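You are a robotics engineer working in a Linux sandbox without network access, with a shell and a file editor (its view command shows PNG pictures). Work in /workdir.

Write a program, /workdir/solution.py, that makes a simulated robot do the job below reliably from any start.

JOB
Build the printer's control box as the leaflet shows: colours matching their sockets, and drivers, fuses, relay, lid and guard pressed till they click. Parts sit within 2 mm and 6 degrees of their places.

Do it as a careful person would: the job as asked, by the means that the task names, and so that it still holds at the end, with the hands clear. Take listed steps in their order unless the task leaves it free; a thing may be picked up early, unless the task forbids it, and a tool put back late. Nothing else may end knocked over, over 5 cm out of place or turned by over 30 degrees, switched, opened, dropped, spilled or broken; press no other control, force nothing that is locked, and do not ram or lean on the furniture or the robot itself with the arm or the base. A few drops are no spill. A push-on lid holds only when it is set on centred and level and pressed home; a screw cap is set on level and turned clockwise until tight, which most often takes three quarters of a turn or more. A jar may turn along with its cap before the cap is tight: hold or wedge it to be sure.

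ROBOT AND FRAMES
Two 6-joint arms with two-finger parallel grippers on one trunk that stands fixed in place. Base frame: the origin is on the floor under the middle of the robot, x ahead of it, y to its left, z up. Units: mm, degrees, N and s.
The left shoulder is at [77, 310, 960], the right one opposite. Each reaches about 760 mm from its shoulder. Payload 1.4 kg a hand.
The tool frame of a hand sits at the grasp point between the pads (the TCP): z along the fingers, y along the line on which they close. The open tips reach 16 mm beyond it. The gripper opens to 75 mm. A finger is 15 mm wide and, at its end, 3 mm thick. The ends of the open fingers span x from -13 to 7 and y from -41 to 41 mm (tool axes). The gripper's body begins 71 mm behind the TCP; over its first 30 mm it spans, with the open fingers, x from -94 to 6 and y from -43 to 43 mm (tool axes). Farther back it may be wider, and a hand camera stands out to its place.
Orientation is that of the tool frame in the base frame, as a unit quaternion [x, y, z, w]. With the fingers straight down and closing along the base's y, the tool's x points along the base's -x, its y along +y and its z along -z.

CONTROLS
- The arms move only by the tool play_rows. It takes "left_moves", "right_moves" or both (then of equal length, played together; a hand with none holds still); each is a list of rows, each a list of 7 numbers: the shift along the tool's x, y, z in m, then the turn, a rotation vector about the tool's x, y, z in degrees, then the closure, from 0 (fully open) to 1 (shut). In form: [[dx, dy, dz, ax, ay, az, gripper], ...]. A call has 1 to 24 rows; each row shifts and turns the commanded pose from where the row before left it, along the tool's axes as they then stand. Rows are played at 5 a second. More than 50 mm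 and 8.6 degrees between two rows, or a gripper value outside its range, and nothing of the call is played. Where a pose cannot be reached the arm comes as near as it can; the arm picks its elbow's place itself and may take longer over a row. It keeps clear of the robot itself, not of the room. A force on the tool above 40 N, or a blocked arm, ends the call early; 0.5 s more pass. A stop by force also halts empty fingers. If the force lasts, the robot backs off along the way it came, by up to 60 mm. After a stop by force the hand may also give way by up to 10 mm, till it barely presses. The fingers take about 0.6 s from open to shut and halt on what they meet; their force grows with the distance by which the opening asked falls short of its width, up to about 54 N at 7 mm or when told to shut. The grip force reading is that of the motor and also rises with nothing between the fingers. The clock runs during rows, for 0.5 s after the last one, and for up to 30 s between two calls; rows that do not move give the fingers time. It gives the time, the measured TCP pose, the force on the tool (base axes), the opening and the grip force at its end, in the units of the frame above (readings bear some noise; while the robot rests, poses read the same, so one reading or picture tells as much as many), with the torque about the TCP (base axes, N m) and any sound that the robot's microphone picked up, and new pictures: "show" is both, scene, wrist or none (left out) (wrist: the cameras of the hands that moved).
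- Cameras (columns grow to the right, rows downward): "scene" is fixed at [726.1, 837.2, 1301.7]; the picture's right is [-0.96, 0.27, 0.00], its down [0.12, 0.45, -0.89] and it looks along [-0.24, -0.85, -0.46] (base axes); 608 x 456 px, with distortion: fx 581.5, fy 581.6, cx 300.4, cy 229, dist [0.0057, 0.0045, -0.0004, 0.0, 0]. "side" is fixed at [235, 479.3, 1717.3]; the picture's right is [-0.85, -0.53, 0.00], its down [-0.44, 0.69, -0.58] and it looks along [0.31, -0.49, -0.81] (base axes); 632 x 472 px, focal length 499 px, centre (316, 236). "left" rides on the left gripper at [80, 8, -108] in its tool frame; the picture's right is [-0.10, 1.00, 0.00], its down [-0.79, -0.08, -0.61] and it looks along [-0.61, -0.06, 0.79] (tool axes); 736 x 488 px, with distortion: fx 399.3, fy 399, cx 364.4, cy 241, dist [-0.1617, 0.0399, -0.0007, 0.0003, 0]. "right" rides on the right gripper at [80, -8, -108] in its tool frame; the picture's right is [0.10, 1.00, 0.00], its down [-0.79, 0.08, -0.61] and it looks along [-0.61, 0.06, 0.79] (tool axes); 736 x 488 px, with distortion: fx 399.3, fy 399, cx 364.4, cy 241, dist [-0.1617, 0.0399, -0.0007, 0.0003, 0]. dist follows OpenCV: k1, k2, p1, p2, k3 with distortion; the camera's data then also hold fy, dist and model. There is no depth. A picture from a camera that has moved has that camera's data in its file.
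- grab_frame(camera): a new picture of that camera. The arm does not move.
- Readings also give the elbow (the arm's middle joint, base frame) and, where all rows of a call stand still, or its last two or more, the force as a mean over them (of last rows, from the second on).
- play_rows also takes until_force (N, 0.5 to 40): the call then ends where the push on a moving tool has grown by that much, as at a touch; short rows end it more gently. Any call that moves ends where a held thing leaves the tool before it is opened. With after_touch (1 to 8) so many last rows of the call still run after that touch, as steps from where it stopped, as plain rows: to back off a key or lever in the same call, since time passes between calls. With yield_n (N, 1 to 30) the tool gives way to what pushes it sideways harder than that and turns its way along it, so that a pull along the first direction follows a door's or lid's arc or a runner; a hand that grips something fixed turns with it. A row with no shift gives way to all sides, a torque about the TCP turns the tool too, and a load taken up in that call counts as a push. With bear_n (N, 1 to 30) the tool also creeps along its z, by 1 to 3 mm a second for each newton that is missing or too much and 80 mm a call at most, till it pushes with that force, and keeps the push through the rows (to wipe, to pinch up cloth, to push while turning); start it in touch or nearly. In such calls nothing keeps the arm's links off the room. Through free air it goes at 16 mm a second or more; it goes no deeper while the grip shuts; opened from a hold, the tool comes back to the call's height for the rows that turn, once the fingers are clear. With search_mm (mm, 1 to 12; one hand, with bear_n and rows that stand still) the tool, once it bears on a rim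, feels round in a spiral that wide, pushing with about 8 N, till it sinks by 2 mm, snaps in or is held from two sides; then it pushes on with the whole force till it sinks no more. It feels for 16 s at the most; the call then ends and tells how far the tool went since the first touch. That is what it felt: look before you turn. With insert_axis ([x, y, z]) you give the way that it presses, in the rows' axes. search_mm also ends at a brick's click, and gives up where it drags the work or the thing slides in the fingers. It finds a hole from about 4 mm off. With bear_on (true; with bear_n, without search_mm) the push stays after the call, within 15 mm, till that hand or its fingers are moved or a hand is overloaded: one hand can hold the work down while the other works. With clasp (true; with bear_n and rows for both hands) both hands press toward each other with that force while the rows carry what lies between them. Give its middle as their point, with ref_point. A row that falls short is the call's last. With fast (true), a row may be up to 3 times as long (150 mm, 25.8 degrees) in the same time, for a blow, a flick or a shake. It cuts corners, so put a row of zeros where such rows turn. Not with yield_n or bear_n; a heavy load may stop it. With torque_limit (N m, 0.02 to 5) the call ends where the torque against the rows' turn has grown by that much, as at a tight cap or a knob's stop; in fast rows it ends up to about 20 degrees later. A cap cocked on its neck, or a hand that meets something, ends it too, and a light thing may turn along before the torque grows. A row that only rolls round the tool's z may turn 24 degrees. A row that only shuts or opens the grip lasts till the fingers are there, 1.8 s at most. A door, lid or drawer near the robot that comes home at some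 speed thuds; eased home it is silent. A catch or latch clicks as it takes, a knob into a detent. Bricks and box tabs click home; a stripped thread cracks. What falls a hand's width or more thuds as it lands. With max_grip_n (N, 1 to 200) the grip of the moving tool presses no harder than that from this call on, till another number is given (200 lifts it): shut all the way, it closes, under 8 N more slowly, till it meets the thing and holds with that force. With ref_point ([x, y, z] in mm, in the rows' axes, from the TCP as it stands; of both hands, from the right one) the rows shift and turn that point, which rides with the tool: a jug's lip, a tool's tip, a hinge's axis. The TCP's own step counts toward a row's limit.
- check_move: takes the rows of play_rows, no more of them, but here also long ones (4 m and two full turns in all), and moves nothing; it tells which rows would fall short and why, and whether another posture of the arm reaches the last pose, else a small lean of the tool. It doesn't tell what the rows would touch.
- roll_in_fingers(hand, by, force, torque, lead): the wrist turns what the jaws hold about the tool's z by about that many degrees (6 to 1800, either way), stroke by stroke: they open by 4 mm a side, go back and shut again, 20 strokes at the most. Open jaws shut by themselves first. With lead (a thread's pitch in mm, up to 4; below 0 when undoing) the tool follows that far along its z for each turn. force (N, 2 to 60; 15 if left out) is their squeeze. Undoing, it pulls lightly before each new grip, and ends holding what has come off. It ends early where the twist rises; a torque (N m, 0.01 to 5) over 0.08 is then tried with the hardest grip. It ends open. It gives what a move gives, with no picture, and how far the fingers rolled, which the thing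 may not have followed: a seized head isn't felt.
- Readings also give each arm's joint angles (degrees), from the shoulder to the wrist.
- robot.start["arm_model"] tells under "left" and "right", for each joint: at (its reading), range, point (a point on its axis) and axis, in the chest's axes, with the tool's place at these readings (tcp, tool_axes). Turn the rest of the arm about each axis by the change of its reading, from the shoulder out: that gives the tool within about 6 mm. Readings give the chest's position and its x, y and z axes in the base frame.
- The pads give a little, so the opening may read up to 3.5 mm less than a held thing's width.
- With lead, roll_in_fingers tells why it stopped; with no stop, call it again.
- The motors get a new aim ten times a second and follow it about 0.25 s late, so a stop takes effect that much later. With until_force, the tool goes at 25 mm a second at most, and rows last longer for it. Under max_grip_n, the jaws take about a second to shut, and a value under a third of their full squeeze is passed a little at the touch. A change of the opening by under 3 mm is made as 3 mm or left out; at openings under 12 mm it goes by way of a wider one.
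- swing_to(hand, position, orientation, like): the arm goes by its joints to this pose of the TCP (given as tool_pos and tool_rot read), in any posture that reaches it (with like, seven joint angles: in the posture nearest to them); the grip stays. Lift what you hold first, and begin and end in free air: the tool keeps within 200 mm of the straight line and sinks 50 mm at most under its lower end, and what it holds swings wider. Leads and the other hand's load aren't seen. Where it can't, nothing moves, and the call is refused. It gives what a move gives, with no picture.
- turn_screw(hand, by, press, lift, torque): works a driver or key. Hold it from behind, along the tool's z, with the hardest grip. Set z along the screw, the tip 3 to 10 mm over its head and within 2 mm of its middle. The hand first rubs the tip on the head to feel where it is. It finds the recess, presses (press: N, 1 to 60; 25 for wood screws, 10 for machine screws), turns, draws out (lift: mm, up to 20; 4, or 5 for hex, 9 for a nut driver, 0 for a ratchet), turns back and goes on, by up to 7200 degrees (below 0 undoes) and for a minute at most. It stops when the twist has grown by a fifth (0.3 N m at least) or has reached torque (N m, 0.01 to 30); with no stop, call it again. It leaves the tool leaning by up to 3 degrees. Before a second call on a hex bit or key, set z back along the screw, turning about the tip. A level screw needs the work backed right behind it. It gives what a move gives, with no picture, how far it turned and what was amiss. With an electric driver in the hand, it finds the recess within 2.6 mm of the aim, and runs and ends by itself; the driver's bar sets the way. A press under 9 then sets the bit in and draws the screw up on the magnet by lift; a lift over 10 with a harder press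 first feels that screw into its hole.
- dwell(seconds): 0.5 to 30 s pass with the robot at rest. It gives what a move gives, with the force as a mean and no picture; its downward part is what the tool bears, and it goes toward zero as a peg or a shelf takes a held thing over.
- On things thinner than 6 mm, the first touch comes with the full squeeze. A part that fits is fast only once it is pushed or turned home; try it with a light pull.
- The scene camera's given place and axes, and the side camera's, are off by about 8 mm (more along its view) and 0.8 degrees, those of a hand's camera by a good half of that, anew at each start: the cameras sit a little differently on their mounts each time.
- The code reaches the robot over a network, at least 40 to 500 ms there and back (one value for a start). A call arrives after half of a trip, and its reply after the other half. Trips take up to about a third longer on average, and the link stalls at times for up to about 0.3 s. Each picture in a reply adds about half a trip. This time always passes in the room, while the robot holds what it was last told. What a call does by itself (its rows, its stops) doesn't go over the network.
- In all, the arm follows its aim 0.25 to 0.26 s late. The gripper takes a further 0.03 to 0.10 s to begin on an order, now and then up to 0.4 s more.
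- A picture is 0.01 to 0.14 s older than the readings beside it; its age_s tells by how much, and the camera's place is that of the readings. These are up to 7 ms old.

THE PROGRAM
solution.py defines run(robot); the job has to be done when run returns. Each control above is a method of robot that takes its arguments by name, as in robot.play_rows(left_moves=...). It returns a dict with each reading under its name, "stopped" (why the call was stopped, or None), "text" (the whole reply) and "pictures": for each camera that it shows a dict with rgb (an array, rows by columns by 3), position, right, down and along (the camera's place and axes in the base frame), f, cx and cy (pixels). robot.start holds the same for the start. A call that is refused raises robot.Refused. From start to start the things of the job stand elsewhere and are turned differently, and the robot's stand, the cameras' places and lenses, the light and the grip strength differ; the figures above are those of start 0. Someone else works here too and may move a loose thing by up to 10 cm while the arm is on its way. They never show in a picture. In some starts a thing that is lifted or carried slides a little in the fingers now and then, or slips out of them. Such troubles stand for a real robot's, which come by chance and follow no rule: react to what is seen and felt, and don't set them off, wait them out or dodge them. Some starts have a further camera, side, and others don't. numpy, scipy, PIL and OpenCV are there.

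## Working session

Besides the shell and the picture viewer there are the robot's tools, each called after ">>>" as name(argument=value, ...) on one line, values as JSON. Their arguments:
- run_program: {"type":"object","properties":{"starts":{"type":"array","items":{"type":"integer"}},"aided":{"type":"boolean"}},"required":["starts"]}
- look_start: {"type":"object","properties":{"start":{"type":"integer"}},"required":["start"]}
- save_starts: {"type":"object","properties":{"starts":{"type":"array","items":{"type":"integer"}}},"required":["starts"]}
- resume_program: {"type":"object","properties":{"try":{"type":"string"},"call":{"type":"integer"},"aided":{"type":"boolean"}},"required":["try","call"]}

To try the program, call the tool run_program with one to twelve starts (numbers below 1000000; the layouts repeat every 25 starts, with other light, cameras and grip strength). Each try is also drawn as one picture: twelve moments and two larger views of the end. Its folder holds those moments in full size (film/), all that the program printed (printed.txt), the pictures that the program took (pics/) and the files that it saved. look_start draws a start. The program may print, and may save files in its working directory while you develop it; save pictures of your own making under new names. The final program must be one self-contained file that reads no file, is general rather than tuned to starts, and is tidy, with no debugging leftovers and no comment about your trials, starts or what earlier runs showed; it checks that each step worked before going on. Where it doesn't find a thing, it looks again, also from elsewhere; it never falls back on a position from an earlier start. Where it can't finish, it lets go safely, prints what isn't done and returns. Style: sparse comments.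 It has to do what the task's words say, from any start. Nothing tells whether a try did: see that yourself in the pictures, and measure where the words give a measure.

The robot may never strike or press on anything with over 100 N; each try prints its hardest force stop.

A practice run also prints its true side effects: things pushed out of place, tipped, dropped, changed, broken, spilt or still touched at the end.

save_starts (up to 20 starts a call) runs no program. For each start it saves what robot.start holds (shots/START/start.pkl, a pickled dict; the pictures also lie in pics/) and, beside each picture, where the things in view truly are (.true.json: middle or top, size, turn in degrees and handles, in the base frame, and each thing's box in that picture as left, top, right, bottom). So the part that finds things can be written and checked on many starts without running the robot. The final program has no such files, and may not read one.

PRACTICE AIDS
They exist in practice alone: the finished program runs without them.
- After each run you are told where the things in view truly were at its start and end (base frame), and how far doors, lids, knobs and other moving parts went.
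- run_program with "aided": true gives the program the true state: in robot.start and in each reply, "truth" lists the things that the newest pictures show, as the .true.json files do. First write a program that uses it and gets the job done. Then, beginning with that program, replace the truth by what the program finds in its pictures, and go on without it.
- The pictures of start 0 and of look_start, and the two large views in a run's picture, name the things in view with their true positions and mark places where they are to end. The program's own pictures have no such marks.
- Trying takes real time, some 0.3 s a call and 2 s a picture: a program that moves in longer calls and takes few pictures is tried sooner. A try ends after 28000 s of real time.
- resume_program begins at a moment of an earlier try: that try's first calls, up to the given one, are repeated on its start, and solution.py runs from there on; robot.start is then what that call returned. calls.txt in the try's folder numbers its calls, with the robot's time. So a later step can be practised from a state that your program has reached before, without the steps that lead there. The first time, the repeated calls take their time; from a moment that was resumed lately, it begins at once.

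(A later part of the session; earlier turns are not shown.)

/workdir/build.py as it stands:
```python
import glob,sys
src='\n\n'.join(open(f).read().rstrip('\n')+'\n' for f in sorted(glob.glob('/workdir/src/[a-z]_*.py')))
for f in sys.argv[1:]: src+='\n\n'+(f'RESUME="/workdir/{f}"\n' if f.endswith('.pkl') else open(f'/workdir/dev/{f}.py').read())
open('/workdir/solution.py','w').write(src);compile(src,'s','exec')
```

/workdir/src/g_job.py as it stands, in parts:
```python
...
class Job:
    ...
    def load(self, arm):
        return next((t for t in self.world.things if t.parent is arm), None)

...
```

```bash
cd /workdir && cat src/d_world.py; cat dev/hooks.py; cat dev/fromlook.py; cat dev/mk.py; cat dev/tr.py
```

```text
# ---------------------------------------------------------------- where everything is

TABLE, TRAY = 750., 754.
PINCH = np.array([-1., 0, 12])  # the spot between the pads that holds a part


class Thing:
    """T is the pose in the parent's frame: the room (None), an arm's camera or another thing.

    It looks the same after 1 / turns of a turn. A grip is a frame, whose y the fingers close along, a width and a cost.
    They may be raised by lift for room. least is the score that a fit needs when the thing is searched for.
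    """

    def __init__(self, name, model, colour=None, turns=1, grips=(), least=.53, lift=2):
        self.name, self.model, self.colour, self.turns = name, model, colour, turns
        self.grips, self.least, self.lift = grips, least, lift
        self.T = self.parent = self.slot = self.base = self.seat = self.depth = self.clicks = self.plan = None
        self.lean, self.span, self.spare = np.eye(4), 4, 2.5

    def goes_on(self, base, seat, depth, clicks=True):
        """Its place on another thing, and how far above that it first touches."""
        self.base, self.seat, self.depth, self.clicks = base, seat, depth, clicks
        return self


class World:
    """A Kalman filter over the things' poses and each arm's errors.

    An arm's errors are four terms a joint (offset, gain, curve and a local wander), the play of the
    first joint and the camera's seat on its mount.
    """
    WANDER = np.array([.15, .1, .1, .12, .12, .12])
    ERRORS = np.r_[np.full(6, 2.5), np.full(6, 1.5), np.full(6, .6), WANDER, .1, 4, 4, 8, np.full(3, .006)]

    def __init__(self, arms, things):
        self.arms, self.things, size = arms, things, 0
        for item in (*arms, *things):
            count = len(self.ERRORS) if item in arms else 6
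            item.slot, size = np.arange(size, size + count), size + count
        self.x, self.P = np.zeros(size), np.zeros((size, size))
        for arm in arms:
            arm.world, arm.seen_at = self, arm.q
            self.P[arm.slot, arm.slot] = self.ERRORS ** 2
            self.x[arm.slot[24]] = .2

    @staticmethod
    def terms(arm, q):
        u = np.radians(q - [15, 55, 70, 50, 90, 0])
        one = np.ones_like(u)
        return np.concatenate([t[..., None] * np.eye(6) for t in (one, u, u * u, one)]
                              + [(one * np.eye(6)[0] * -arm.lash)[..., None]], -1)

    def error(self, arm, q):
        """True joint angles less their readings."""
        return self.terms(arm, q) @ self.x[arm.slot[:25]]

    def locate(self, item, camera=True):
        """Pose in the room, and its twist about the room's origin for a change of the state."""
        G = np.zeros((6, len(self.x)))
        if item is None:
            return np.eye(4), G
        if item in self.arms:
            q = item.q + self.error(item, item.q)
            T = item.kin.tool(q)
            G[:, item.slot[:25]] = adjoint(T) @ item.kin.jacobian(q) @ self.terms(item, item.q)
            if camera:
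                T = T @ item.mount @ twist(self.x[item.slot[25:]])
                G[:, item.slot[25:]] = adjoint(T)
            return T, G
        base, G = self.locate(item.parent)
        G[:, item.slot] += adjoint(base @ pose(item.T[:3, 3]))
        return base @ item.T, G

    def where(self, item):
        """The pose of a thing or of an arm's tool."""
        return self.locate(item, False)[0]

    def relative(self, arm, item):
        """Pose in the arm's camera, its twist for a change of the state, and that twist's covariance."""
        (C, Gc), (T, G) = self.locate(arm), self.locate(item, False)
        J = adjoint(inv(T)) @ (G - Gc)
        return inv(C) @ T, J, J @ self.P @ J.T + spread(.01, .005)

    def bottom(self, thing):
        """The lowest thing of its stack."""
        while thing.parent in self.things:
            thing = thing.parent
        return thing

    def known(self, thing):
        return self.bottom(thing).T is not None

    def stack(self, thing):
        return [t for t in self.things if self.bottom(t) is self.bottom(thing)]

    def put(self, thing, T, mm=(15, 15, .3), degrees=(.3, .3, 10), parent=None):
        thing.T, thing.parent = T, parent
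        self.P[thing.slot], self.P[:, thing.slot] = 0, 0
        self.loosen(thing, mm, degrees, np.eye(3))

    def loosen(self, thing, mm, degrees, axes=None, about=None):
        """Let a thing have moved along and round these axes of its parent (the room's if left out)."""
        if axes is None:
            axes = self.locate(thing.parent)[0][:3, :3].T
        A = adjoint(pose(np.zeros(3) if about is None else about - thing.T[:3, 3], axes))
        self.P[np.ix_(thing.slot, thing.slot)] += A @ spread(np.array(mm), np.array(degrees)) @ A.T

    def attach(self, thing, parent):
        (T, G), (base, Gb) = self.locate(thing), self.locate(parent)
        thing.T, thing.parent = inv(base) @ T, parent
        A = np.eye(len(self.x))
        A[thing.slot] = adjoint(inv(base @ pose(thing.T[:3, 3]))) @ (G - Gb)
        self.P = A @ self.P @ A.T

    def age(self, arm):
        """The wander is forgotten as the joints move on."""
        keep = np.exp(-np.abs(arm.q - arm.seen_at) / [1.5, 8, 8, 8, 8, 8] - .02)
        i, arm.seen_at = arm.slot[18:24], arm.q
        self.x[i] *= keep
        self.P[i] *= keep[:, None]
        self.P[:, i] *= keep
        self.P[i, i] += self.WANDER ** 2 * (1 - keep ** 2)
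        self.P[arm.slot[:6], arm.slot[:6]] += .05 ** 2 * (1 - keep)

    def strain(self, arm, force):
        """Under a load the joints give by more than they read."""
        i = arm.slot[18:24]
        self.P[i, i] += (force * np.array([.01, .02, .02, .03, .03, .02])) ** 2

    def learn(self, arm, item, fit):
        T, J, S = self.relative(arm, item)
        sight = np.r_[T[:3, 3] @ T[:3, :3], 0, 0, 0]
        size = 60 if item is arm else item.model.half.max()
        floor = spread(.03, 8 / size) + np.outer(sight, sight) * (.12 / size) ** 2 + S * .04 ** 2
        if item is not arm and item.colour == SLATE:
            floor += spread(np.array([1, 1, 4]), np.array([1, 1, .3]))
        damp = np.linalg.inv(np.eye(6) + fit.H @ floor)
        H, prior = damp @ fit.H, np.linalg.inv(S)
        after = np.linalg.inv(H + prior)
        gain = self.P @ J.T @ prior
        step = gain @ after @ damp @ (fit.H + prior) @ untwist(inv(T) @ fit.T)
        self.P -= gain @ (S - after) @ gain.T
        self.advance(step)

    def level(self, thing, z):
        """Learn the height of a thing."""
        i = thing.slot[2]
        gain = self.P[:, i] / (self.P[i, i] + .4 ** 2)
        self.P -= np.outer(gain, self.P[i])
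        self.advance(gain * (z - thing.T[2, 3]))

    def advance(self, step):
        self.P = (self.P + self.P.T) / 2
        for a in self.arms:
            self.x[a.slot] += step[a.slot]
        for thing in self.things:
            if thing.T is not None:
                d = step[thing.slot]
                thing.T = pose(thing.T[:3, 3] + d[:3], rot(d[3:]) @ thing.T[:3, :3])

    def screens(self, arm, but=()):
        """What may hide a thing, in the camera's frame."""
        back = inv(self.locate(arm)[0])
        return ([(a.shape(), back @ self.where(a)) for a in self.arms]
                + [(t.model, back @ self.where(t)) for t in self.things
                   if t not in but and self.known(t) and t.colour != SLATE])

    def match(self, view, model, T, S, others, slack=5):
        """The best fit of a model about T, searched as widely as the covariance S asks."""
        prior = np.linalg.inv(S)
        e = model.edges(view, T, others)
        if len(e['i']) < 15:
            return None
        P = e['P'][::max(1, len(e['P']) // 60)]
        flow = (view.pixel(xf(T @ np.array([twist(v) for v in 1e-4 * np.eye(6)]), P)) - view.pixel(xf(T, P))) * 1e4
        mean = flow.mean(1)
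        shift = np.sqrt(np.linalg.eigvalsh(mean.T @ S @ mean)[-1])
        flow = (flow - mean[:, None]).reshape(6, -1)
        root = np.linalg.cholesky(S)
        power, modes = np.linalg.eigh(root.T @ (flow @ flow.T / len(P)) @ root)
        warp, modes = np.sqrt(np.maximum(power, 1e-9)), root @ modes
        fit = Fit(view, model, T, T, prior, others)
        if max(shift, warp[-1]) < 1.5 and fit.score > .5:
            return fit
        span = int(min(3 * shift, 90)) + slack
        for blur in range(1 + span // 25, 6):
            counts = (1.2 * warp / blur + .3).astype(int)
            if np.prod(2 * counts + 1) <= 36 or blur == 5:
                break
        grid = np.array(list(itertools.product(*(np.arange(-n, n + 1) * 2 * blur / w for n, w in zip(counts, warp)))))
        grid = grid[np.argsort((grid ** 2).sum(1))[:36]]
        tries = sorted((sweep(view, model, T @ twist(modes @ g), span, others, blur) for g in grid), key=lambda t: -t[0])
        reaches = (4 * blur, 2.5 * blur, 4, 2.5, 1.5)[2 * (blur == 1):]
        fits = [fit] + [Fit(view, model, guess, T, prior, others, reaches) for _, guess in tries[:3]]
        return max(fits, key=lambda f: f.score * min(1, f.seen / max(g.seen for g in fits) / .8)
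                   - .002 * f.surprise if f.seen else -9)

    def unsettle(self, thing, much):
        """Allow for a slide in the fingers or a push; with much over 1, for a tilt as well."""
        thing = self.bottom(thing)
        if thing.parent in self.arms:
            tool = inv(self.locate(thing.parent)[0]) @ self.where(thing.parent)
            self.loosen(thing, np.array([2, .3, 2]) * much, np.array([.8, 3, .8]) * much, tool[:3, :3], xf(tool, PINCH))
        else:
            level = much if much > 1 else 0
            self.loosen(thing, (2 * much, 2 * much, level), (level, level, 2 * much))

    def track(self, arm, view, thing, widen=True):
        """Fit a thing where it is expected. True if it is there, False if not, None if it is out of sight."""
        stack, model = self.stack(thing), copy.copy(thing.model)
        model.mates = [(t.model, inv(self.where(thing)) @ self.where(t)) for t in stack if t is not thing]
        others, before, found = self.screens(arm, stack), self.P, []
        least = (.48 if thing.colour in (None, SLATE) else .4) + .07 * (not widen)
        view = view.even if thing.colour == SLATE else view
        for much in (0, 1, 3) if widen else (0,):
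            self.P = before.copy()
            self.unsettle(thing, much)
            T, _, S = self.relative(arm, thing)
            fit = self.match(view, model, T, S, others)
            if fit is None or fit.seen < min(1.6 * model.half.max(), 60):
                break
            off_colour = fit.score < .6 and agreement(view, model, fit.T, others, {thing.colour} - {SLATE}) < .45
            score = fit.score - .005 * max(0, fit.surprise - 20) - .18 * off_colour
            leap = .3 * much + .5 * bool(much and thing.parent in self.arms)
            found.append((score - leap / np.sqrt(min(fit.seen, 150)), score - .02 * much, fit, self.P))
            if found[-1][0] > .56 or much and found[0][0] > max(found[-1][0], least + .03):
                break
        self.P = before
        if not found:
            return None
        _, score, fit, P = max(found, key=lambda f: f[0])
        if score < least:
            return False
        self.P = P
        self.learn(arm, thing, fit)
        return True

    def calibrate(self, arm, view):
        """Find the camera's seat from the outline of the fingers."""
        T, _, S = self.relative(arm, arm)
        fit = self.match(view, finger_outline(arm.width), T, S, ())
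        if fit is None or fit.score < .5:
            return False
        self.learn(arm, arm, fit)
        return True


class Terrain:
    """A height map of the known things; beyond the trays low clutter is assumed."""
    CORNER, SHAPE = np.array([0, -900]), (1800, 900)

    def __init__(self, world, trays, without=(), clutter=30):
        self.height = np.full(self.SHAPE, TABLE + clutter, np.float32)
        things = [(t, world.where(t)) for t in world.things if world.known(t)]
        clear = np.vstack([xf(T, t.model.corners * 1.1) for t, T in things if t in trays] + [np.empty((0, 3))])
        if len(clear):
            self.paint(np.vstack([clear, clear * [0, 1, 1]]), TABLE)
        for t, T in things:
            if t.parent is None and t not in trays:
                self.paint(disc(*xf(T, t.model.centre)[:2], np.linalg.norm(t.model.half[:2]) + 45), TABLE)
        solids = [xf(T, s[0]) for t, T in things if t not in without and world.bottom(t).parent is None
                  for s in t.model.solids]
        for P in sorted(solids, key=lambda P: P[:, 2].max()):
            self.paint(P, P[:, 2].max())
        self.height = cv2.dilate(self.height, np.ones((3, 3), np.uint8))

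    def paint(self, P, z):
        cv2.fillConvexPoly(self.height, cv2.convexHull(np.int32(np.rint(P[:, :2] - self.CORNER))), float(z))

    def under(self, P):
        i = np.clip(np.rint(np.nan_to_num(P[..., :2]) - self.CORNER), 0, np.array(self.SHAPE[::-1]) - 1).astype(int)
        return self.height[i[..., 1], i[..., 0]]

    def room(self, T, points):
        """The least height of these points over the map, for each pose."""
        P = xf(T, points)
        return (P[..., 2] - self.under(P)).min(-1)
import pickle, time
np.set_printoptions(precision=2, suppress=True, linewidth=190)
LOOKS=[];VERB=[1];CUR={}
_match=World.match
def match(self,view,model,T,S,others,slack=5):
    f=_match(self,view,model,T,S,others,slack);CUR.setdefault('fits',[]).append(f);return f
World.match=match
_track=World.track
def track(self,arm,view,thing,widen=True):
    CUR['fits']=[];r=_track(self,arm,view,thing,widen)
    if widen or r is False and thing.colour!=SLATE: (CUR['log'].append if CUR.get('inlook') else lambda t:LOG('      +',t))('%s %s'%(thing.name,'-' if r is None else ('' if r else 'NO ')+'/'.join('%.2f,s%.0f'%(f.score,f.surprise) for f in CUR['fits'] if f is not None and f.seen)+' n%d'%CUR['fits'][0].seen))
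    return r
World.track=track
_look=Arm.look
def look(self,*things,also=()):
    CUR['log']=[];CUR['inlook']=1;r=_look(self,*things,also=also);CUR['inlook']=0;w=self.world
    things=(*things,*[t.base for t in things if t.parent is self and t.base])
    items=[(t.model,w.relative(self,t)[0]) for t in (*things,*also) if w.known(t)]
    others=[s for s in w.screens(self) if not any(s[0] is m and np.allclose(s[1],T) for m,T in items)]
    n=len(LOOKS);LOOKS.append(1)
    cv2.imwrite('look%03d.jpg'%n,draw(self.last,items,1.5,[40,20,824,532],others=others),[1,88])
    with open('looks.pkl','ab') as fh: pickle.dump(dict(n=n,hand=self.name,q=self.q,width=self.width,pic=CUR.get('pic'+self.name),x=w.x.copy(),P=w.P.astype('f4'),call=self.robot.__dict__.get('n',0),cam=w.locate(self)[0],tool=self.tool(),things={t.name:(w.where(t),getattr(t.parent,'name',None)) for t in w.things if w.known(t)}),fh)
    if VERB[0]: LOG('  look%03d'%n,self.name[0],'; '.join(CUR['log']))
    return r
Arm.look=look
_read=Arm.read
def read(self,reply,pictures=True):
    _read(self,reply,pictures);CUR['t']=reply['time'];CUR['reply']=reply
    if 'truth' in reply: CUR['truth']=reply['truth']
    if self.view is not None: CUR['pic'+self.name]=reply['pictures'][self.name]
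    extra=[l for l in reply['text'].split('\n') if not l.startswith(('left_','right_','chest','time','left joints','right joints','truth','stops so far'))]
    if extra and pictures: LOG('   >>',extra)
Arm.read=read
_f=[]
def LOG(*a):
    with open('log.txt','a') as fh: print('%6.1f'%CUR.get('t',0),*a,file=fh)

def err(A,B): return untwist(inv(A)@B)*[1,1,1,57.3,57.3,57.3]
def wrapm(cls,name,fn):
    old=getattr(cls,name)
    def new(self,*a,**k):
        t=CUR.get('t',0);c=time.process_time();r=old(self,*a,**k);CUR['dt']=CUR.get('t',0)-t;CUR['cpu']=time.process_time()-c;fn(self,r,*a,**k);return r
    setattr(cls,name,new)
_nudge=Arm.nudge
def nudge(self,dq,show=False):
    q=self.q;d=self.drag.copy();_nudge(self,dq,show);CUR['nn']=CUR.get('nn',0)+1
    with open('nudges.pkl','ab') as fh: pickle.dump((self.name,q,dq,self.q-q,d,self.force,CUR['nn']),fh)
Arm.nudge=nudge
def _cr(s,r,*a,**k): LOG('  creep',r,CUR.get('nn',0));CUR['nn']=0
wrapm(Arm,'creep',_cr)
def _pl(s,r,part,places,*a,**k):
    if sys._getframe(3).f_code.co_name=='rests': return
    if r is None: LOG('PLAN',part.name,None,len(places),'cpu %.1f'%CUR['cpu']);return
    A=s.world.where(part)@r.grasp;B=r.place@r.grasp;CUR['seat']=None
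    LOG('PLAN',part.name,r.arm.name,'w',r.width,'tilt %.0f %.0f'%(tilt_of(A),tilt_of(B)),r.arm.solve(A).round(),r.arm.solve(B).round(),'to',r.place[:3,3].round(),'yaw %.0f up %.2f'%(heading(r.place),r.place[2,2]),'cpu %.1f'%CUR['cpu'])
wrapm(Job,'plan',_pl)
wrapm(Job,'take',lambda s,r,part,plan:LOG(' took',part.name,plan.arm.width,err(inv(plan.grasp),s.in_hand(part))))
wrapm(Job,'set_down',lambda s,r,part:LOG(' set',part.name,err(part.plan.place,s.world.where(part))))
_gap=Job.gap
def gap(s,part,seat): CUR['gap']=(s,part,seat);return _gap(s,part,seat)
Job.gap=gap
def G(): return err(np.eye(4),_gap(*CUR['gap']))
wrapm(Job,'line_up',lambda s,r,part,seat,off:LOG(' lined',part.name,np.round(off,1),G()))
wrapm(Arm,'sink',lambda s,r,mm:LOG('  sink',G()[:3] if 'gap' in CUR else '',s.force))
wrapm(Arm,'press',lambda s,r,f,p,w:LOG('  press',f,'%.2f'%(G()[2]+GIVE*f),G()[:2],s.force))

import sys, types, io
class _Counter:
    def __init__(s,robot): s.r=robot;s.n=0;s.start=robot.start;s.Refused=robot.Refused
    def __getattr__(s,k):
        f=getattr(s.r,k)
        def g(**a): s.n+=1;return f(**a)
        return g
def save_state(job,tag):
    sys.modules[__name__]=types.SimpleNamespace(**globals())
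    class P(pickle.Pickler):
        def persistent_id(s,o): return 'robot' if o is job.robot else 'view' if isinstance(o,View) else None
    with open('state_%03d_%s.pkl'%(job.robot.n,tag.replace(' ','')),'wb') as fh: P(fh).dump(job)
def load_state(fn,robot):
    class U(pickle.Unpickler):
        def persistent_load(s,p): return robot if p=='robot' else None
        def find_class(s,m,n): return globals()[n] if m.startswith('<') else super().find_class(m,n)
    return U(open(fn,'rb')).load()

def _id(s,r,arm,view,thing,point):
    b=s.best;LOG('  ident',thing.name,point.round(),None if r is None else 'lead %.0f'%r,'' if b is None else '%.2f c%.2f n%d s%.0f'%(b.score,b.colours,b.seen,b.surprise),'' if thing.T is None else 'yaw %.0f up %s'%(heading(thing.T),thing.T[2,:3].round(1)),'cpu %.1f'%CUR['cpu'])
wrapm(Finder,'identify',_id)
wrapm(Finder,'find_tray',lambda s,r,a,v,t:r and LOG('  tray',t.T[:3,3].round(),round(heading(t.T))))
wrapm(Job,'is_home',lambda s,r,arm,part,seat:LOG('HOME' if r else 'NOT HOME',part.name,G()))
wrapm(Job,'search',lambda s,r,near:CUR['dt'] and LOG('SEARCHED %.0fs cpu %.0f'%(CUR['dt'],CUR['cpu'])))
_install=Job.install
def install(s,part): save_state(s,part.name);_install(s,part)
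Job.install=install
_recover=Job.recover
def recover(s,t): LOG('TROUBLE',t);return _recover(s,t)
Job.recover=recover
_run=run
def run(robot):
    if not RESUME: _run(_Counter(robot));print('t',CUR['t']);return
    robot=_Counter(robot);robot.n=int(RESUME.split('state_')[1][:3]);job=refresh(load_state(RESUME,robot))
    def build(job):
        while job.todo: job.install(job.todo[0]);job.todo.pop(0)
    cls=Job;cls.build=build;cls.__init__=lambda *a:None;cls.__new__=lambda *a:job
    if 'before' in globals(): before(job)
    _run(robot);print('t',CUR['t'])
def refresh(job):
    r=types.SimpleNamespace(start=pickle.load(open('/workdir/shots/0/start.pkl','rb')));new=Job(r)
    for a,b in zip(job.world.things,new.world.things):
        for k,v in vars(b).items():
            if k not in('T','parent','slot','base','plan'): setattr(a,k,v)
    for k,v in vars(new).items():
        if k not in vars(job): setattr(job,k,v)
    for a in job.arms:
        a.shapes={}
        for k,v in vars(new.left).items():
            if k not in vars(a): setattr(a,k,v)
    return job
RESUME=None
def before(job):
    fh=open(LOOK[0]+'/looks.pkl','rb')
    for _ in range(LOOK[1]+1): l=pickle.load(fh)
    w=job.world;w.x=l['x'].copy();w.P=l['P'].astype(float);w.P=(w.P+w.P.T)/2;a=job.left if l['hand']=='left' else job.right
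    for b in job.arms: b.read(job.robot.start,False);b.seen_at=b.q
    a.q=l['q'];a.lash=min((-1,0,1),key=lambda k:(setattr(a,'lash',k),np.abs(w.where(a)-l['tool']).max())[1])
    by={t.name:t for t in w.things};by.update(left=job.left,right=job.right)
    for t in w.things:
        if t.name=='tray': continue
        if t.name not in l['things']: t.T=t.parent=None;continue
        T,p=l['things'][t.name];t.parent=by.get(p);t.T=T if p is None else inv(l['cam'] if p in('left','right') else l['things'][p][0])@T
        if p in('left','right'): t.plan=Plan(a,None,a.width+.8,a.width+18,None);a.closure=1
    if not job.load(a): a.closure=1-a.width/75
    job.parked=set();job.busy=a;job.robot.n=l['call']
    for b in job.arms: b.sync()
    if 'trial' in globals(): trial(job)
# python dev/mk.py RUN LOOK [extra dev files]
import sys,glob,pickle,subprocess
d=glob.glob('/workdir/runs/%s'%sys.argv[1])[0];n=int(sys.argv[2]);fh=open(d+'/looks.pkl','rb')
for _ in range(n+1): l=pickle.load(fh)
st=max(f for f in glob.glob(d+'/state_*.pkl') if int(f.split('state_')[1][:3])<=l['call'])
open('/workdir/dev/_look.py','w').write('LOOK=(%r,%d)\n'%(d,n))
subprocess.run(['python','/workdir/build.py','show','hooks',st.replace('/workdir/',''),'_look','fromlook',*sys.argv[3:]]);print('call',l['call'],st)
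def trial(job):
    arm=job.left
    def probe(tag):
        out=[]
        for k in range(5):
            q=arm.q;arm.play([q+[0,0,0,0,0,1.2*(-1)**k]]*2+[q],1);out.append((arm.q-q)[1:4].round(2))
        print(tag,arm.q.round(1),*out)
    print('cmd',arm.cmd,'q',arm.q)
    probe('before')
    q=arm.q;arm.sync(arm.cmd);print('sync moved',arm.q-q)
    probe('after')
    probe('after')
```

```bash
cd /workdir && grep -n "driver 4" runs/040_start26/log.txt | head -40; cat > /tmp/n.py <<'E'
import pickle,sys,numpy as np
np.set_printoptions(precision=2,suppress=True,linewidth=200)
fh=open('/workdir/runs/%s/nudges.pkl'%sys.argv[1],'rb');L=[]
try:
    while 1: L.append(pickle.load(fh))
except EOFError: pass
a,b=int(sys.argv[2]),int(sys.argv[3])
print(len(L))
for i,(n,q,dq,got,d,f,nn) in list(enumerate(L))[a:b if b else None]:
    print(i,n[0],nn,q.round(1),'ask',dq,'got',got,'drag',d[:,2],f.round(0))
E
python /tmp/n.py 040_start26 -30 0
```

```text
32: 142.5   ident driver 4 [ 451. -350.  765.] None 0.22 c0.44 n187 s3  cpu 5.3
34: 151.2   ident driver 4 [ 450. -350.  765.] None 0.23 c0.42 n209 s1  cpu 6.2
43: 181.4   ident driver 4 [ 531. -593.  765.] None 0.30 c0.19 n153 s1  cpu 5.2
45: 189.7   ident driver 4 [ 518. -592.  765.] None 0.30 c0.20 n154 s0  cpu 6.7
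52: 228.9   ident driver 4 [492. 348. 765.] lead 28 0.67 c0.69 n196 s0 yaw -92 up [ 0. -0.  1.] cpu 4.7
170: 538.2 PLAN driver 4 left w 12.0 tilt 15 6 [ -6.  42.  93.  28.  90. -10.] [33. 61. 54. 62. 99. 60.] to [455.  32. 764.] yaw -60 up 0.99 cpu 0.0
171: 543.8   look074 l driver 4 0.74,s0 n185
172: 547.0   look075 l driver 4 0.81,s0 n182
173: 550.2   look076 l driver 4 0.79,s1 n183
175: 560.7   look077 l driver 4 0.78,s0 n117
176: 560.7  took driver 4 11.1 [ 0.01  0.04 -0.45 -0.13 -0.1   0.  ]
177: 566.2   look078 l driver 4 0.67,s0 n124
179: 569.0   look079 l driver 4 0.73,s0 n115
182: 577.9   look080 l driver 4 0.67,s0 n117
185: 580.4   look081 l driver 4 0.71,s0 n116
188: 596.0   look082 l driver 4 0.71,s0 n124
191: 617.2   look083 l driver 4 0.71,s0 n127
194: 641.9   look084 l driver 4 0.68,s0 n127
196: 641.9  lined driver 4 [-0.  0.] [11.57  6.27 27.29 -8.    4.66  0.39]
199: 651.2   look086 l driver 4 0.71,s0 n123
202: 657.6   look087 l driver 4 0.69,s0 n123
205: 678.5   look088 l driver 4 0.70,s0 n129
208: 701.9   look089 l driver 4 0.72,s0 n122
211: 715.1   look090 l driver 4 0.65,s0 n110
214: 720.2   look091 l driver 4 0.77,s0 n122
215: 720.2 PLAN driver 4 None 1 cpu 0.0
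216: 720.2 PLAN driver 4 left w 12.0 tilt 7 14 [33. 71. 21. 84. 99. 60.] [-14.  39.  98.  33.  80. -60.] to [456. 400. 754.] yaw -135 up 1.00 cpu 0.0
217: 720.2  took driver 4 11.1 [-0.  0. -0.  0.  0.  0.]
218: 726.6   look092 l driver 4 0.75,s0 n122
221: 743.3   look093 l driver 4 0.72,s1 n182
222: 743.3  set driver 4 [ 3.82 -1.12  0.31 -0.85 -0.5   0.47]
223: 743.3 PLAN driver 4 None 1 cpu 0.0
224: 743.3 PLAN driver 4 left w 12.0 tilt 5 6 [-10.  43.  91.  41.  87. -57.] [  3.  45.  87.  41.  88. -44.] to [477. 299. 754.] yaw -135 up 1.00 cpu 0.4
225: 746.9   look094 l driver 4 0.69,s8 n181
226: 750.2   look095 l driver 4 0.75,s0 n181
227: 753.2   look096 l driver 4 0.73,s0 n183
229: 764.1   look097 l driver 4 0.65,s0 n128
230: 764.1  took driver 4 11.1 [-0.04 -0.41  0.49 -0.35 -0.04 -0.04]
231: 767.7   look098 l case NO 0.26,s10 n267; driver 4 0.65,s0 n127
234: 779.8   look099 l driver 4 0.76,s2 n184
175
145 l 2 [33.  73.  23.2 82.1 99.5 59.9] ask [ 0.   -0.15  2.5   0.   -0.2  -0.22] got [ 0.03  1.05 -2.21  1.04 -0.25 -0.34] drag [ 0.68 -0.34] [-2.  2.  1.]
146 l 3 [33.1 74.1 21.  83.1 99.2 59.6] ask [ 0.   -0.29  2.5   0.    0.    0.  ] got [-0.04  0.64  1.61  0.1  -0.13 -0.07] drag [ 0.8  -0.34] [ 2. -1. -0.]
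147 l 4 [33.  74.7 22.6 83.2 99.1 59.5] ask [ 0.   -0.8   1.21  0.    0.16  0.17] got [ 0.06 -1.47 -0.49 -0.05  0.13  0.26] drag [ 0.8  -0.34] [-1.  2. -0.]
148 l 5 [33.1 73.3 22.1 83.2 99.2 59.8] ask [0.   0.49 2.02 0.   0.09 0.  ] got [-0.03  2.4   0.96  0.14  0.15 -0.1 ] drag [ 0.8  -0.34] [ 0.  1. -1.]
149 l 1 [-13.3  37.5  98.6  33.6  80.  -60.3] ask [-0.54  0.36 -0.53  0.    0.    0.1 ] got [-0.22 -0.05  0.02  0.03 -0.01  0.15] drag [ 0.29 -0.12] [-2. -0.  0.]
150 l 2 [-13.5  37.4  98.7  33.6  80.  -60.2] ask [-0.33  0.42 -0.58  0.    0.    0.  ] got [-0.    0.02 -0.04  0.    0.01  0.11] drag [0.29 0.12] [-2. -1. -0.]
151 l 3 [-13.5  37.5  98.6  33.6  80.  -60.1] ask [-0.33  0.4  -0.54  0.    0.   -0.14] got [-0.15  0.14 -0.03 -0.09 -0.01 -0.  ] drag [0.29 0.32] [-0. -0. -0.]
152 l 4 [-13.7  37.6  98.6  33.5  80.  -60.1] ask [-0.17  0.34 -0.66  0.26  0.   -0.19] got [-0.08  0.37 -0.37  0.16 -0.03  0.02] drag [0.29 0.52] [-1. -0. -0.]
153 l 1 [-10.7  42.9  90.8  42.4  87.  -58. ] ask [ 0.    0.    0.   -0.78  0.   -0.16] got [ 0.08  0.07 -0.06 -1.02  0.04  0.01] drag [0.17 0.4 ] [ 2. -1.  0.]
154 l 2 [-10.6  43.   90.7  41.4  87.1 -58. ] ask [0.   0.   0.   0.27 0.2  0.  ] got [ 0.01  0.11 -0.17  0.67  0.14  0.04] drag [0.17 0.4 ] [ 1. -1. -0.]
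155 l 3 [-10.6  43.1  90.6  42.   87.2 -57.9] ask [ 0.    0.    0.   -0.23  0.1   0.  ] got [-0.01 -0.11  0.18 -0.71  0.12 -0.04] drag [0.17 0.4 ] [3. 0. 0.]
156 l 4 [-10.6  43.   90.8  41.3  87.3 -58. ] ask [0.   0.   0.   0.28 0.   0.12] got [ 0.   -0.05  0.15 -0.1   0.01  0.26] drag [0.17 0.4 ] [ 1. -0. -1.]
157 l 1 [  3.4  44.2  87.4  41.5  87.7 -44.1] ask [-0.2   0.   -0.53  0.15  0.   -0.18] got [-0.01 -0.05 -0.66  0.34 -0.01 -0.01] drag [0.1  0.24] [1. 0. 0.]
158 l 1 [  3.2  46.1  84.6  45.2  87.  -45.2] ask [ 0.    0.12  0.   -0.84  0.18  0.  ] got [ 0.1   0.05 -0.05 -1.36  0.27  0.04] drag [0.06 0.1 ] [1. 1. 0.]
159 l 2 [  3.3  46.1  84.6  43.8  87.3 -45.2] ask [0.   0.   0.18 0.36 0.   0.13] got [0.05 0.1  0.67 0.41 0.11 0.42] drag [0.06 0.1 ] [-2.  1. -0.]
160 l 3 [  3.3  46.2  85.3  44.2  87.4 -44.8] ask [ 0.    0.   -0.66  0.12 -0.11 -0.36] got [-0.01 -0.01 -0.26  0.1  -0.2  -0.15] drag [-0.14  0.1 ] [ 0. -0. -0.]
161 l 4 [  3.3  46.2  85.   44.3  87.2 -44.9] ask [ 0.    0.   -0.37  0.    0.   -0.4 ] got [ 0.04 -0.06 -0.53 -0.07  0.11 -0.2 ] drag [-0.14  0.3 ] [1. 0. 0.]
162 l 5 [  3.4  46.1  84.5  44.3  87.3 -45.1] ask [0.   0.   0.24 0.   0.   0.  ] got [-0.02 -0.04  0.31 -0.12 -0.07 -0.02] drag [-0.14  0.22] [ 0.  1. -0.]
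163 l 1 [ 6.6 43.5 87.9 43.4 97.2 63.6] ask [-0.38  0.   -0.11  0.    0.16  0.  ] got [-0.15  0.02 -0.01  0.04  0.09 -0.09] drag [-0.11  0.13] [ 0. -0. -1.]
164 l 2 [ 6.4 43.5 87.9 43.4 97.3 63.6] ask [-0.38  0.   -0.12  0.    0.    0.13] got [-0.07 -0.11  0.21 -0.26 -0.03  0.02] drag [-0.11  0.23] [-0.  0.  0.]
165 l 3 [ 6.3 43.4 88.1 43.1 97.2 63.6] ask [-0.38  0.   -0.11  0.    0.    0.  ] got [-0.09  0.06 -0.34  0.11 -0.03  0.06] drag [-0.11  0.4 ] [ 1. -0.  1.]
166 l 1 [ 6.3 44.4 87.5 43.3 96.3 63.1] ask [ 0.    0.    0.67 -0.78  0.35  0.12] got [ 0.01 -0.17  0.97 -1.03  0.4   0.3 ] drag [-0.06  0.17] [-0.  0. -0.]
167 l 1 [ -3.   43.3  89.5  45.6  87.1 -96. ] ask [ 0.    0.43  0.   -0.24  0.39  0.18] got [ 0.13  0.27 -0.05 -0.28  0.25  0.35] drag [-0.08  0.06] [-2.  0.  0.]
168 l 2 [ -2.8  43.5  89.4  45.3  87.4 -95.6] ask [0.   0.22 0.   0.   0.43 0.24] got [ 0.02 -0.03  0.08 -0.09  0.49  0.42] drag [-0.08  0.06] [ 1.  0. -0.]
169 l 3 [ -2.8  43.5  89.5  45.2  87.9 -95.2] ask [ 0.    0.21  0.    0.    0.   -0.15] got [ 0.01  0.03  0.02 -0.05  0.    0.01] drag [-0.08  0.06] [1. 0. 0.]
170 l 4 [ -2.8  43.6  89.5  45.2  87.9 -95.2] ask [0.   0.17 0.   0.   0.   0.  ] got [ 0.02 -0.06  0.16 -0.1   0.    0.02] drag [-0.08  0.06] [ 0. -0.  1.]
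171 l 5 [ -2.8  43.5  89.7  45.1  87.9 -95.2] ask [ 0.    0.14  0.    0.    0.07 -0.32] got [ 0.06  0.4  -0.13  0.13  0.11 -0.11] drag [-0.08  0.06] [-0. -1. -0.]
172 l 6 [ -2.7  43.9  89.6  45.2  88.  -95.3] ask [-0.28 -0.22  0.    0.   -0.51 -0.24] got [-0.02 -0.19  0.03  0.02 -0.34  0.06] drag [-0.08  0.06] [1. 0. 0.]
173 l 7 [ -2.7  43.7  89.6  45.2  87.6 -95.2] ask [ 0.    0.    0.    0.    0.42 -0.44] got [ 0.02 -0.04  0.1  -0.08  0.32 -0.15] drag [-0.08  0.06] [-0. -0.  0.]
174 l 1 [ 13.4  33.3 107.4  32.1  93.1  10.2] ask [-0.24 -0.59  0.    0.13  0.    0.14] got [-0.01 -0.19 -0.14  0.09 -0.04  0.33] drag [-0.05  0.04] [ 0. -0.  0.]
```

```bash
cd /workdir && cat src/a_geom.py | sed -n 85,175p
```

```text
    return np.degrees(np.arctan2(T[1, 0] - T[0, 1], T[0, 0] + T[1, 1]))


def angle(T):
    return np.degrees(np.arccos(np.clip((np.trace(T[:3, :3]) - 1) / 2, -1, 1)))


def spread(mm, degrees):
    return np.diag(np.r_[np.ones(3) * mm, np.ones(3) * np.radians(degrees)] ** 2)


def between(A, B, share):
    share = np.asarray(share, float)[..., None]
    turn = rotvec(A[:3, :3].T @ B[:3, :3])
    return pose(A[:3, 3] + share * (B[:3, 3] - A[:3, 3]), A[:3, :3] @ rot(share * turn))


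DOWN = np.diag([-1., 1, -1])
UP = np.array([0., 0, 1])


def aim(yaw, tilt):
    """Tool axes with the fingers down, leaning forward (away from the camera) by tilt."""
    return spin(2, yaw) @ spin(1, -np.asarray(tilt, float)) @ DOWN


class Kinematics:
    """Closed-form model: a vertical joint, three pitch joints, then yaw and roll."""

    def __init__(self, start, hand):
        model, used = start['arm_model'][hand], [0, 1, 3, 4, 5, 6]
        chest = pose(start['chest position'], np.array(start['chest axes'], float).T)
        P = xf(chest, np.array(model['point'])[used])
        A = unit(np.array(model['axis'])[used] @ chest[:3, :3].T)
        T = chest @ pose(model['tcp'], Rotation.from_matrix(np.array(model['tool_axes']).T).as_matrix())
        self.q0, self.limits = np.array(model['at'], float)[used], np.array(model['range'], float)[used]
        self.base = P[0]
        centre = P[5] + A[5] * ((P[4] - P[5]) @ A[5])
        self.wrist = xf(inv(T), centre)
        azimuth, pitch = self.split(T)[:2]
        plane = (np.vstack([P, centre]) - self.base) @ spin(2, azimuth)
        c = plane[:, 0] + 1j * plane[:, 2]
        self.shoulder, self.links = c[1], (abs(c[2] - c[1]), abs(c[3] - c[2]))
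        self.stub = (c[6] - c[3]) * np.exp(1j * np.radians(pitch))
        M = spin(2, azimuth) @ spin(1, pitch)
        self.signs = np.sign([A[0, 2], *(A[1:4] @ M[:, 1]), A[4] @ M[:, 0], -A[5] @ T[:3, 2]])
        self.zero = self.q0 - self.signs * self.angles(T)

    def split(self, T):
        w = xf(T, self.wrist) - self.base
        azimuth = np.degrees(np.arctan2(w[..., 1], w[..., 0]))
        R = spin(2, -azimuth) @ T[..., :3, :3] @ DOWN
        pitch, yaw, roll = np.degrees([np.arctan2(R[..., 0, 2], R[..., 2, 2]),
                                       np.arcsin(np.clip(-R[..., 1, 2], -1, 1)),
                                       np.arctan2(R[..., 1, 0], R[..., 1, 1])])
        return azimuth, pitch, yaw, roll, np.hypot(w[..., 0], w[..., 1]) + 1j * w[..., 2]

    def angles(self, T, straightest=1):
        azimuth, pitch, yaw, roll, w = self.split(T)
        c = w - self.stub * np.exp(-1j * np.radians(pitch)) - self.shoulder
        a, b = self.links
        d = np.clip(np.abs(c), abs(a - b) + 1, abs(a + b * np.exp(1j * np.radians(straightest))))
        upper = -np.degrees(np.angle(c) + np.arccos((a * a + d * d - b * b) / (2 * a * d)))
        fore = -np.degrees(np.angle(c) - np.arccos((b * b + d * d - a * a) / (2 * b * d)))
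        return np.stack([azimuth, upper, fore - upper, pitch - fore, yaw, roll], -1)

    def joints(self, T, straightest=1):
        """Joint angles for tool poses; a pose that needs a straighter elbow is drawn toward the shoulder."""
        return self.zero + self.signs * self.angles(T, straightest)

    def chain(self, q):
        a = (q - self.zero) * self.signs
        pitch = np.cumsum(a[..., 1:4], -1)
        return a, pitch[..., 2], np.exp(-1j * np.radians(pitch)) * [*self.links, self.stub]

    def tool(self, q):
        a, pitch, links = self.chain(q)
        w = self.shoulder + links.sum(-1)
        Z = spin(2, a[..., 0])
        R = Z @ spin(1, pitch) @ spin(0, a[..., 4]) @ spin(2, a[..., 5]) @ DOWN
        return pose(self.base + Z[..., 0] * w.real[..., None] + UP * w.imag[..., None] - R @ self.wrist, R)

    def jacobian(self, q):
        """Twist of the tool, in its own axes, for a degree of each joint."""
        return untwist(inv(self.tool(q)) @ self.tool(q + .01 * np.eye(6))).T * 100

    def slack(self, q):
        """About how many degrees are left to a joint's end, to a stretched elbow or to the trunk."""
        ends = np.minimum(q - self.limits[:, 0] - [0, 0, 24, 0, 20, 0], self.limits[:, 1] - q - [0, 0, 16, 0, 0, 0])
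        ahead = xf(self.tool(q), [(0, 0, 0), (80, 0, -108)])[..., 0] - self.base[0] - [185, 98]
        return np.minimum(ends.min(-1), ahead.min(-1) / 2)
```

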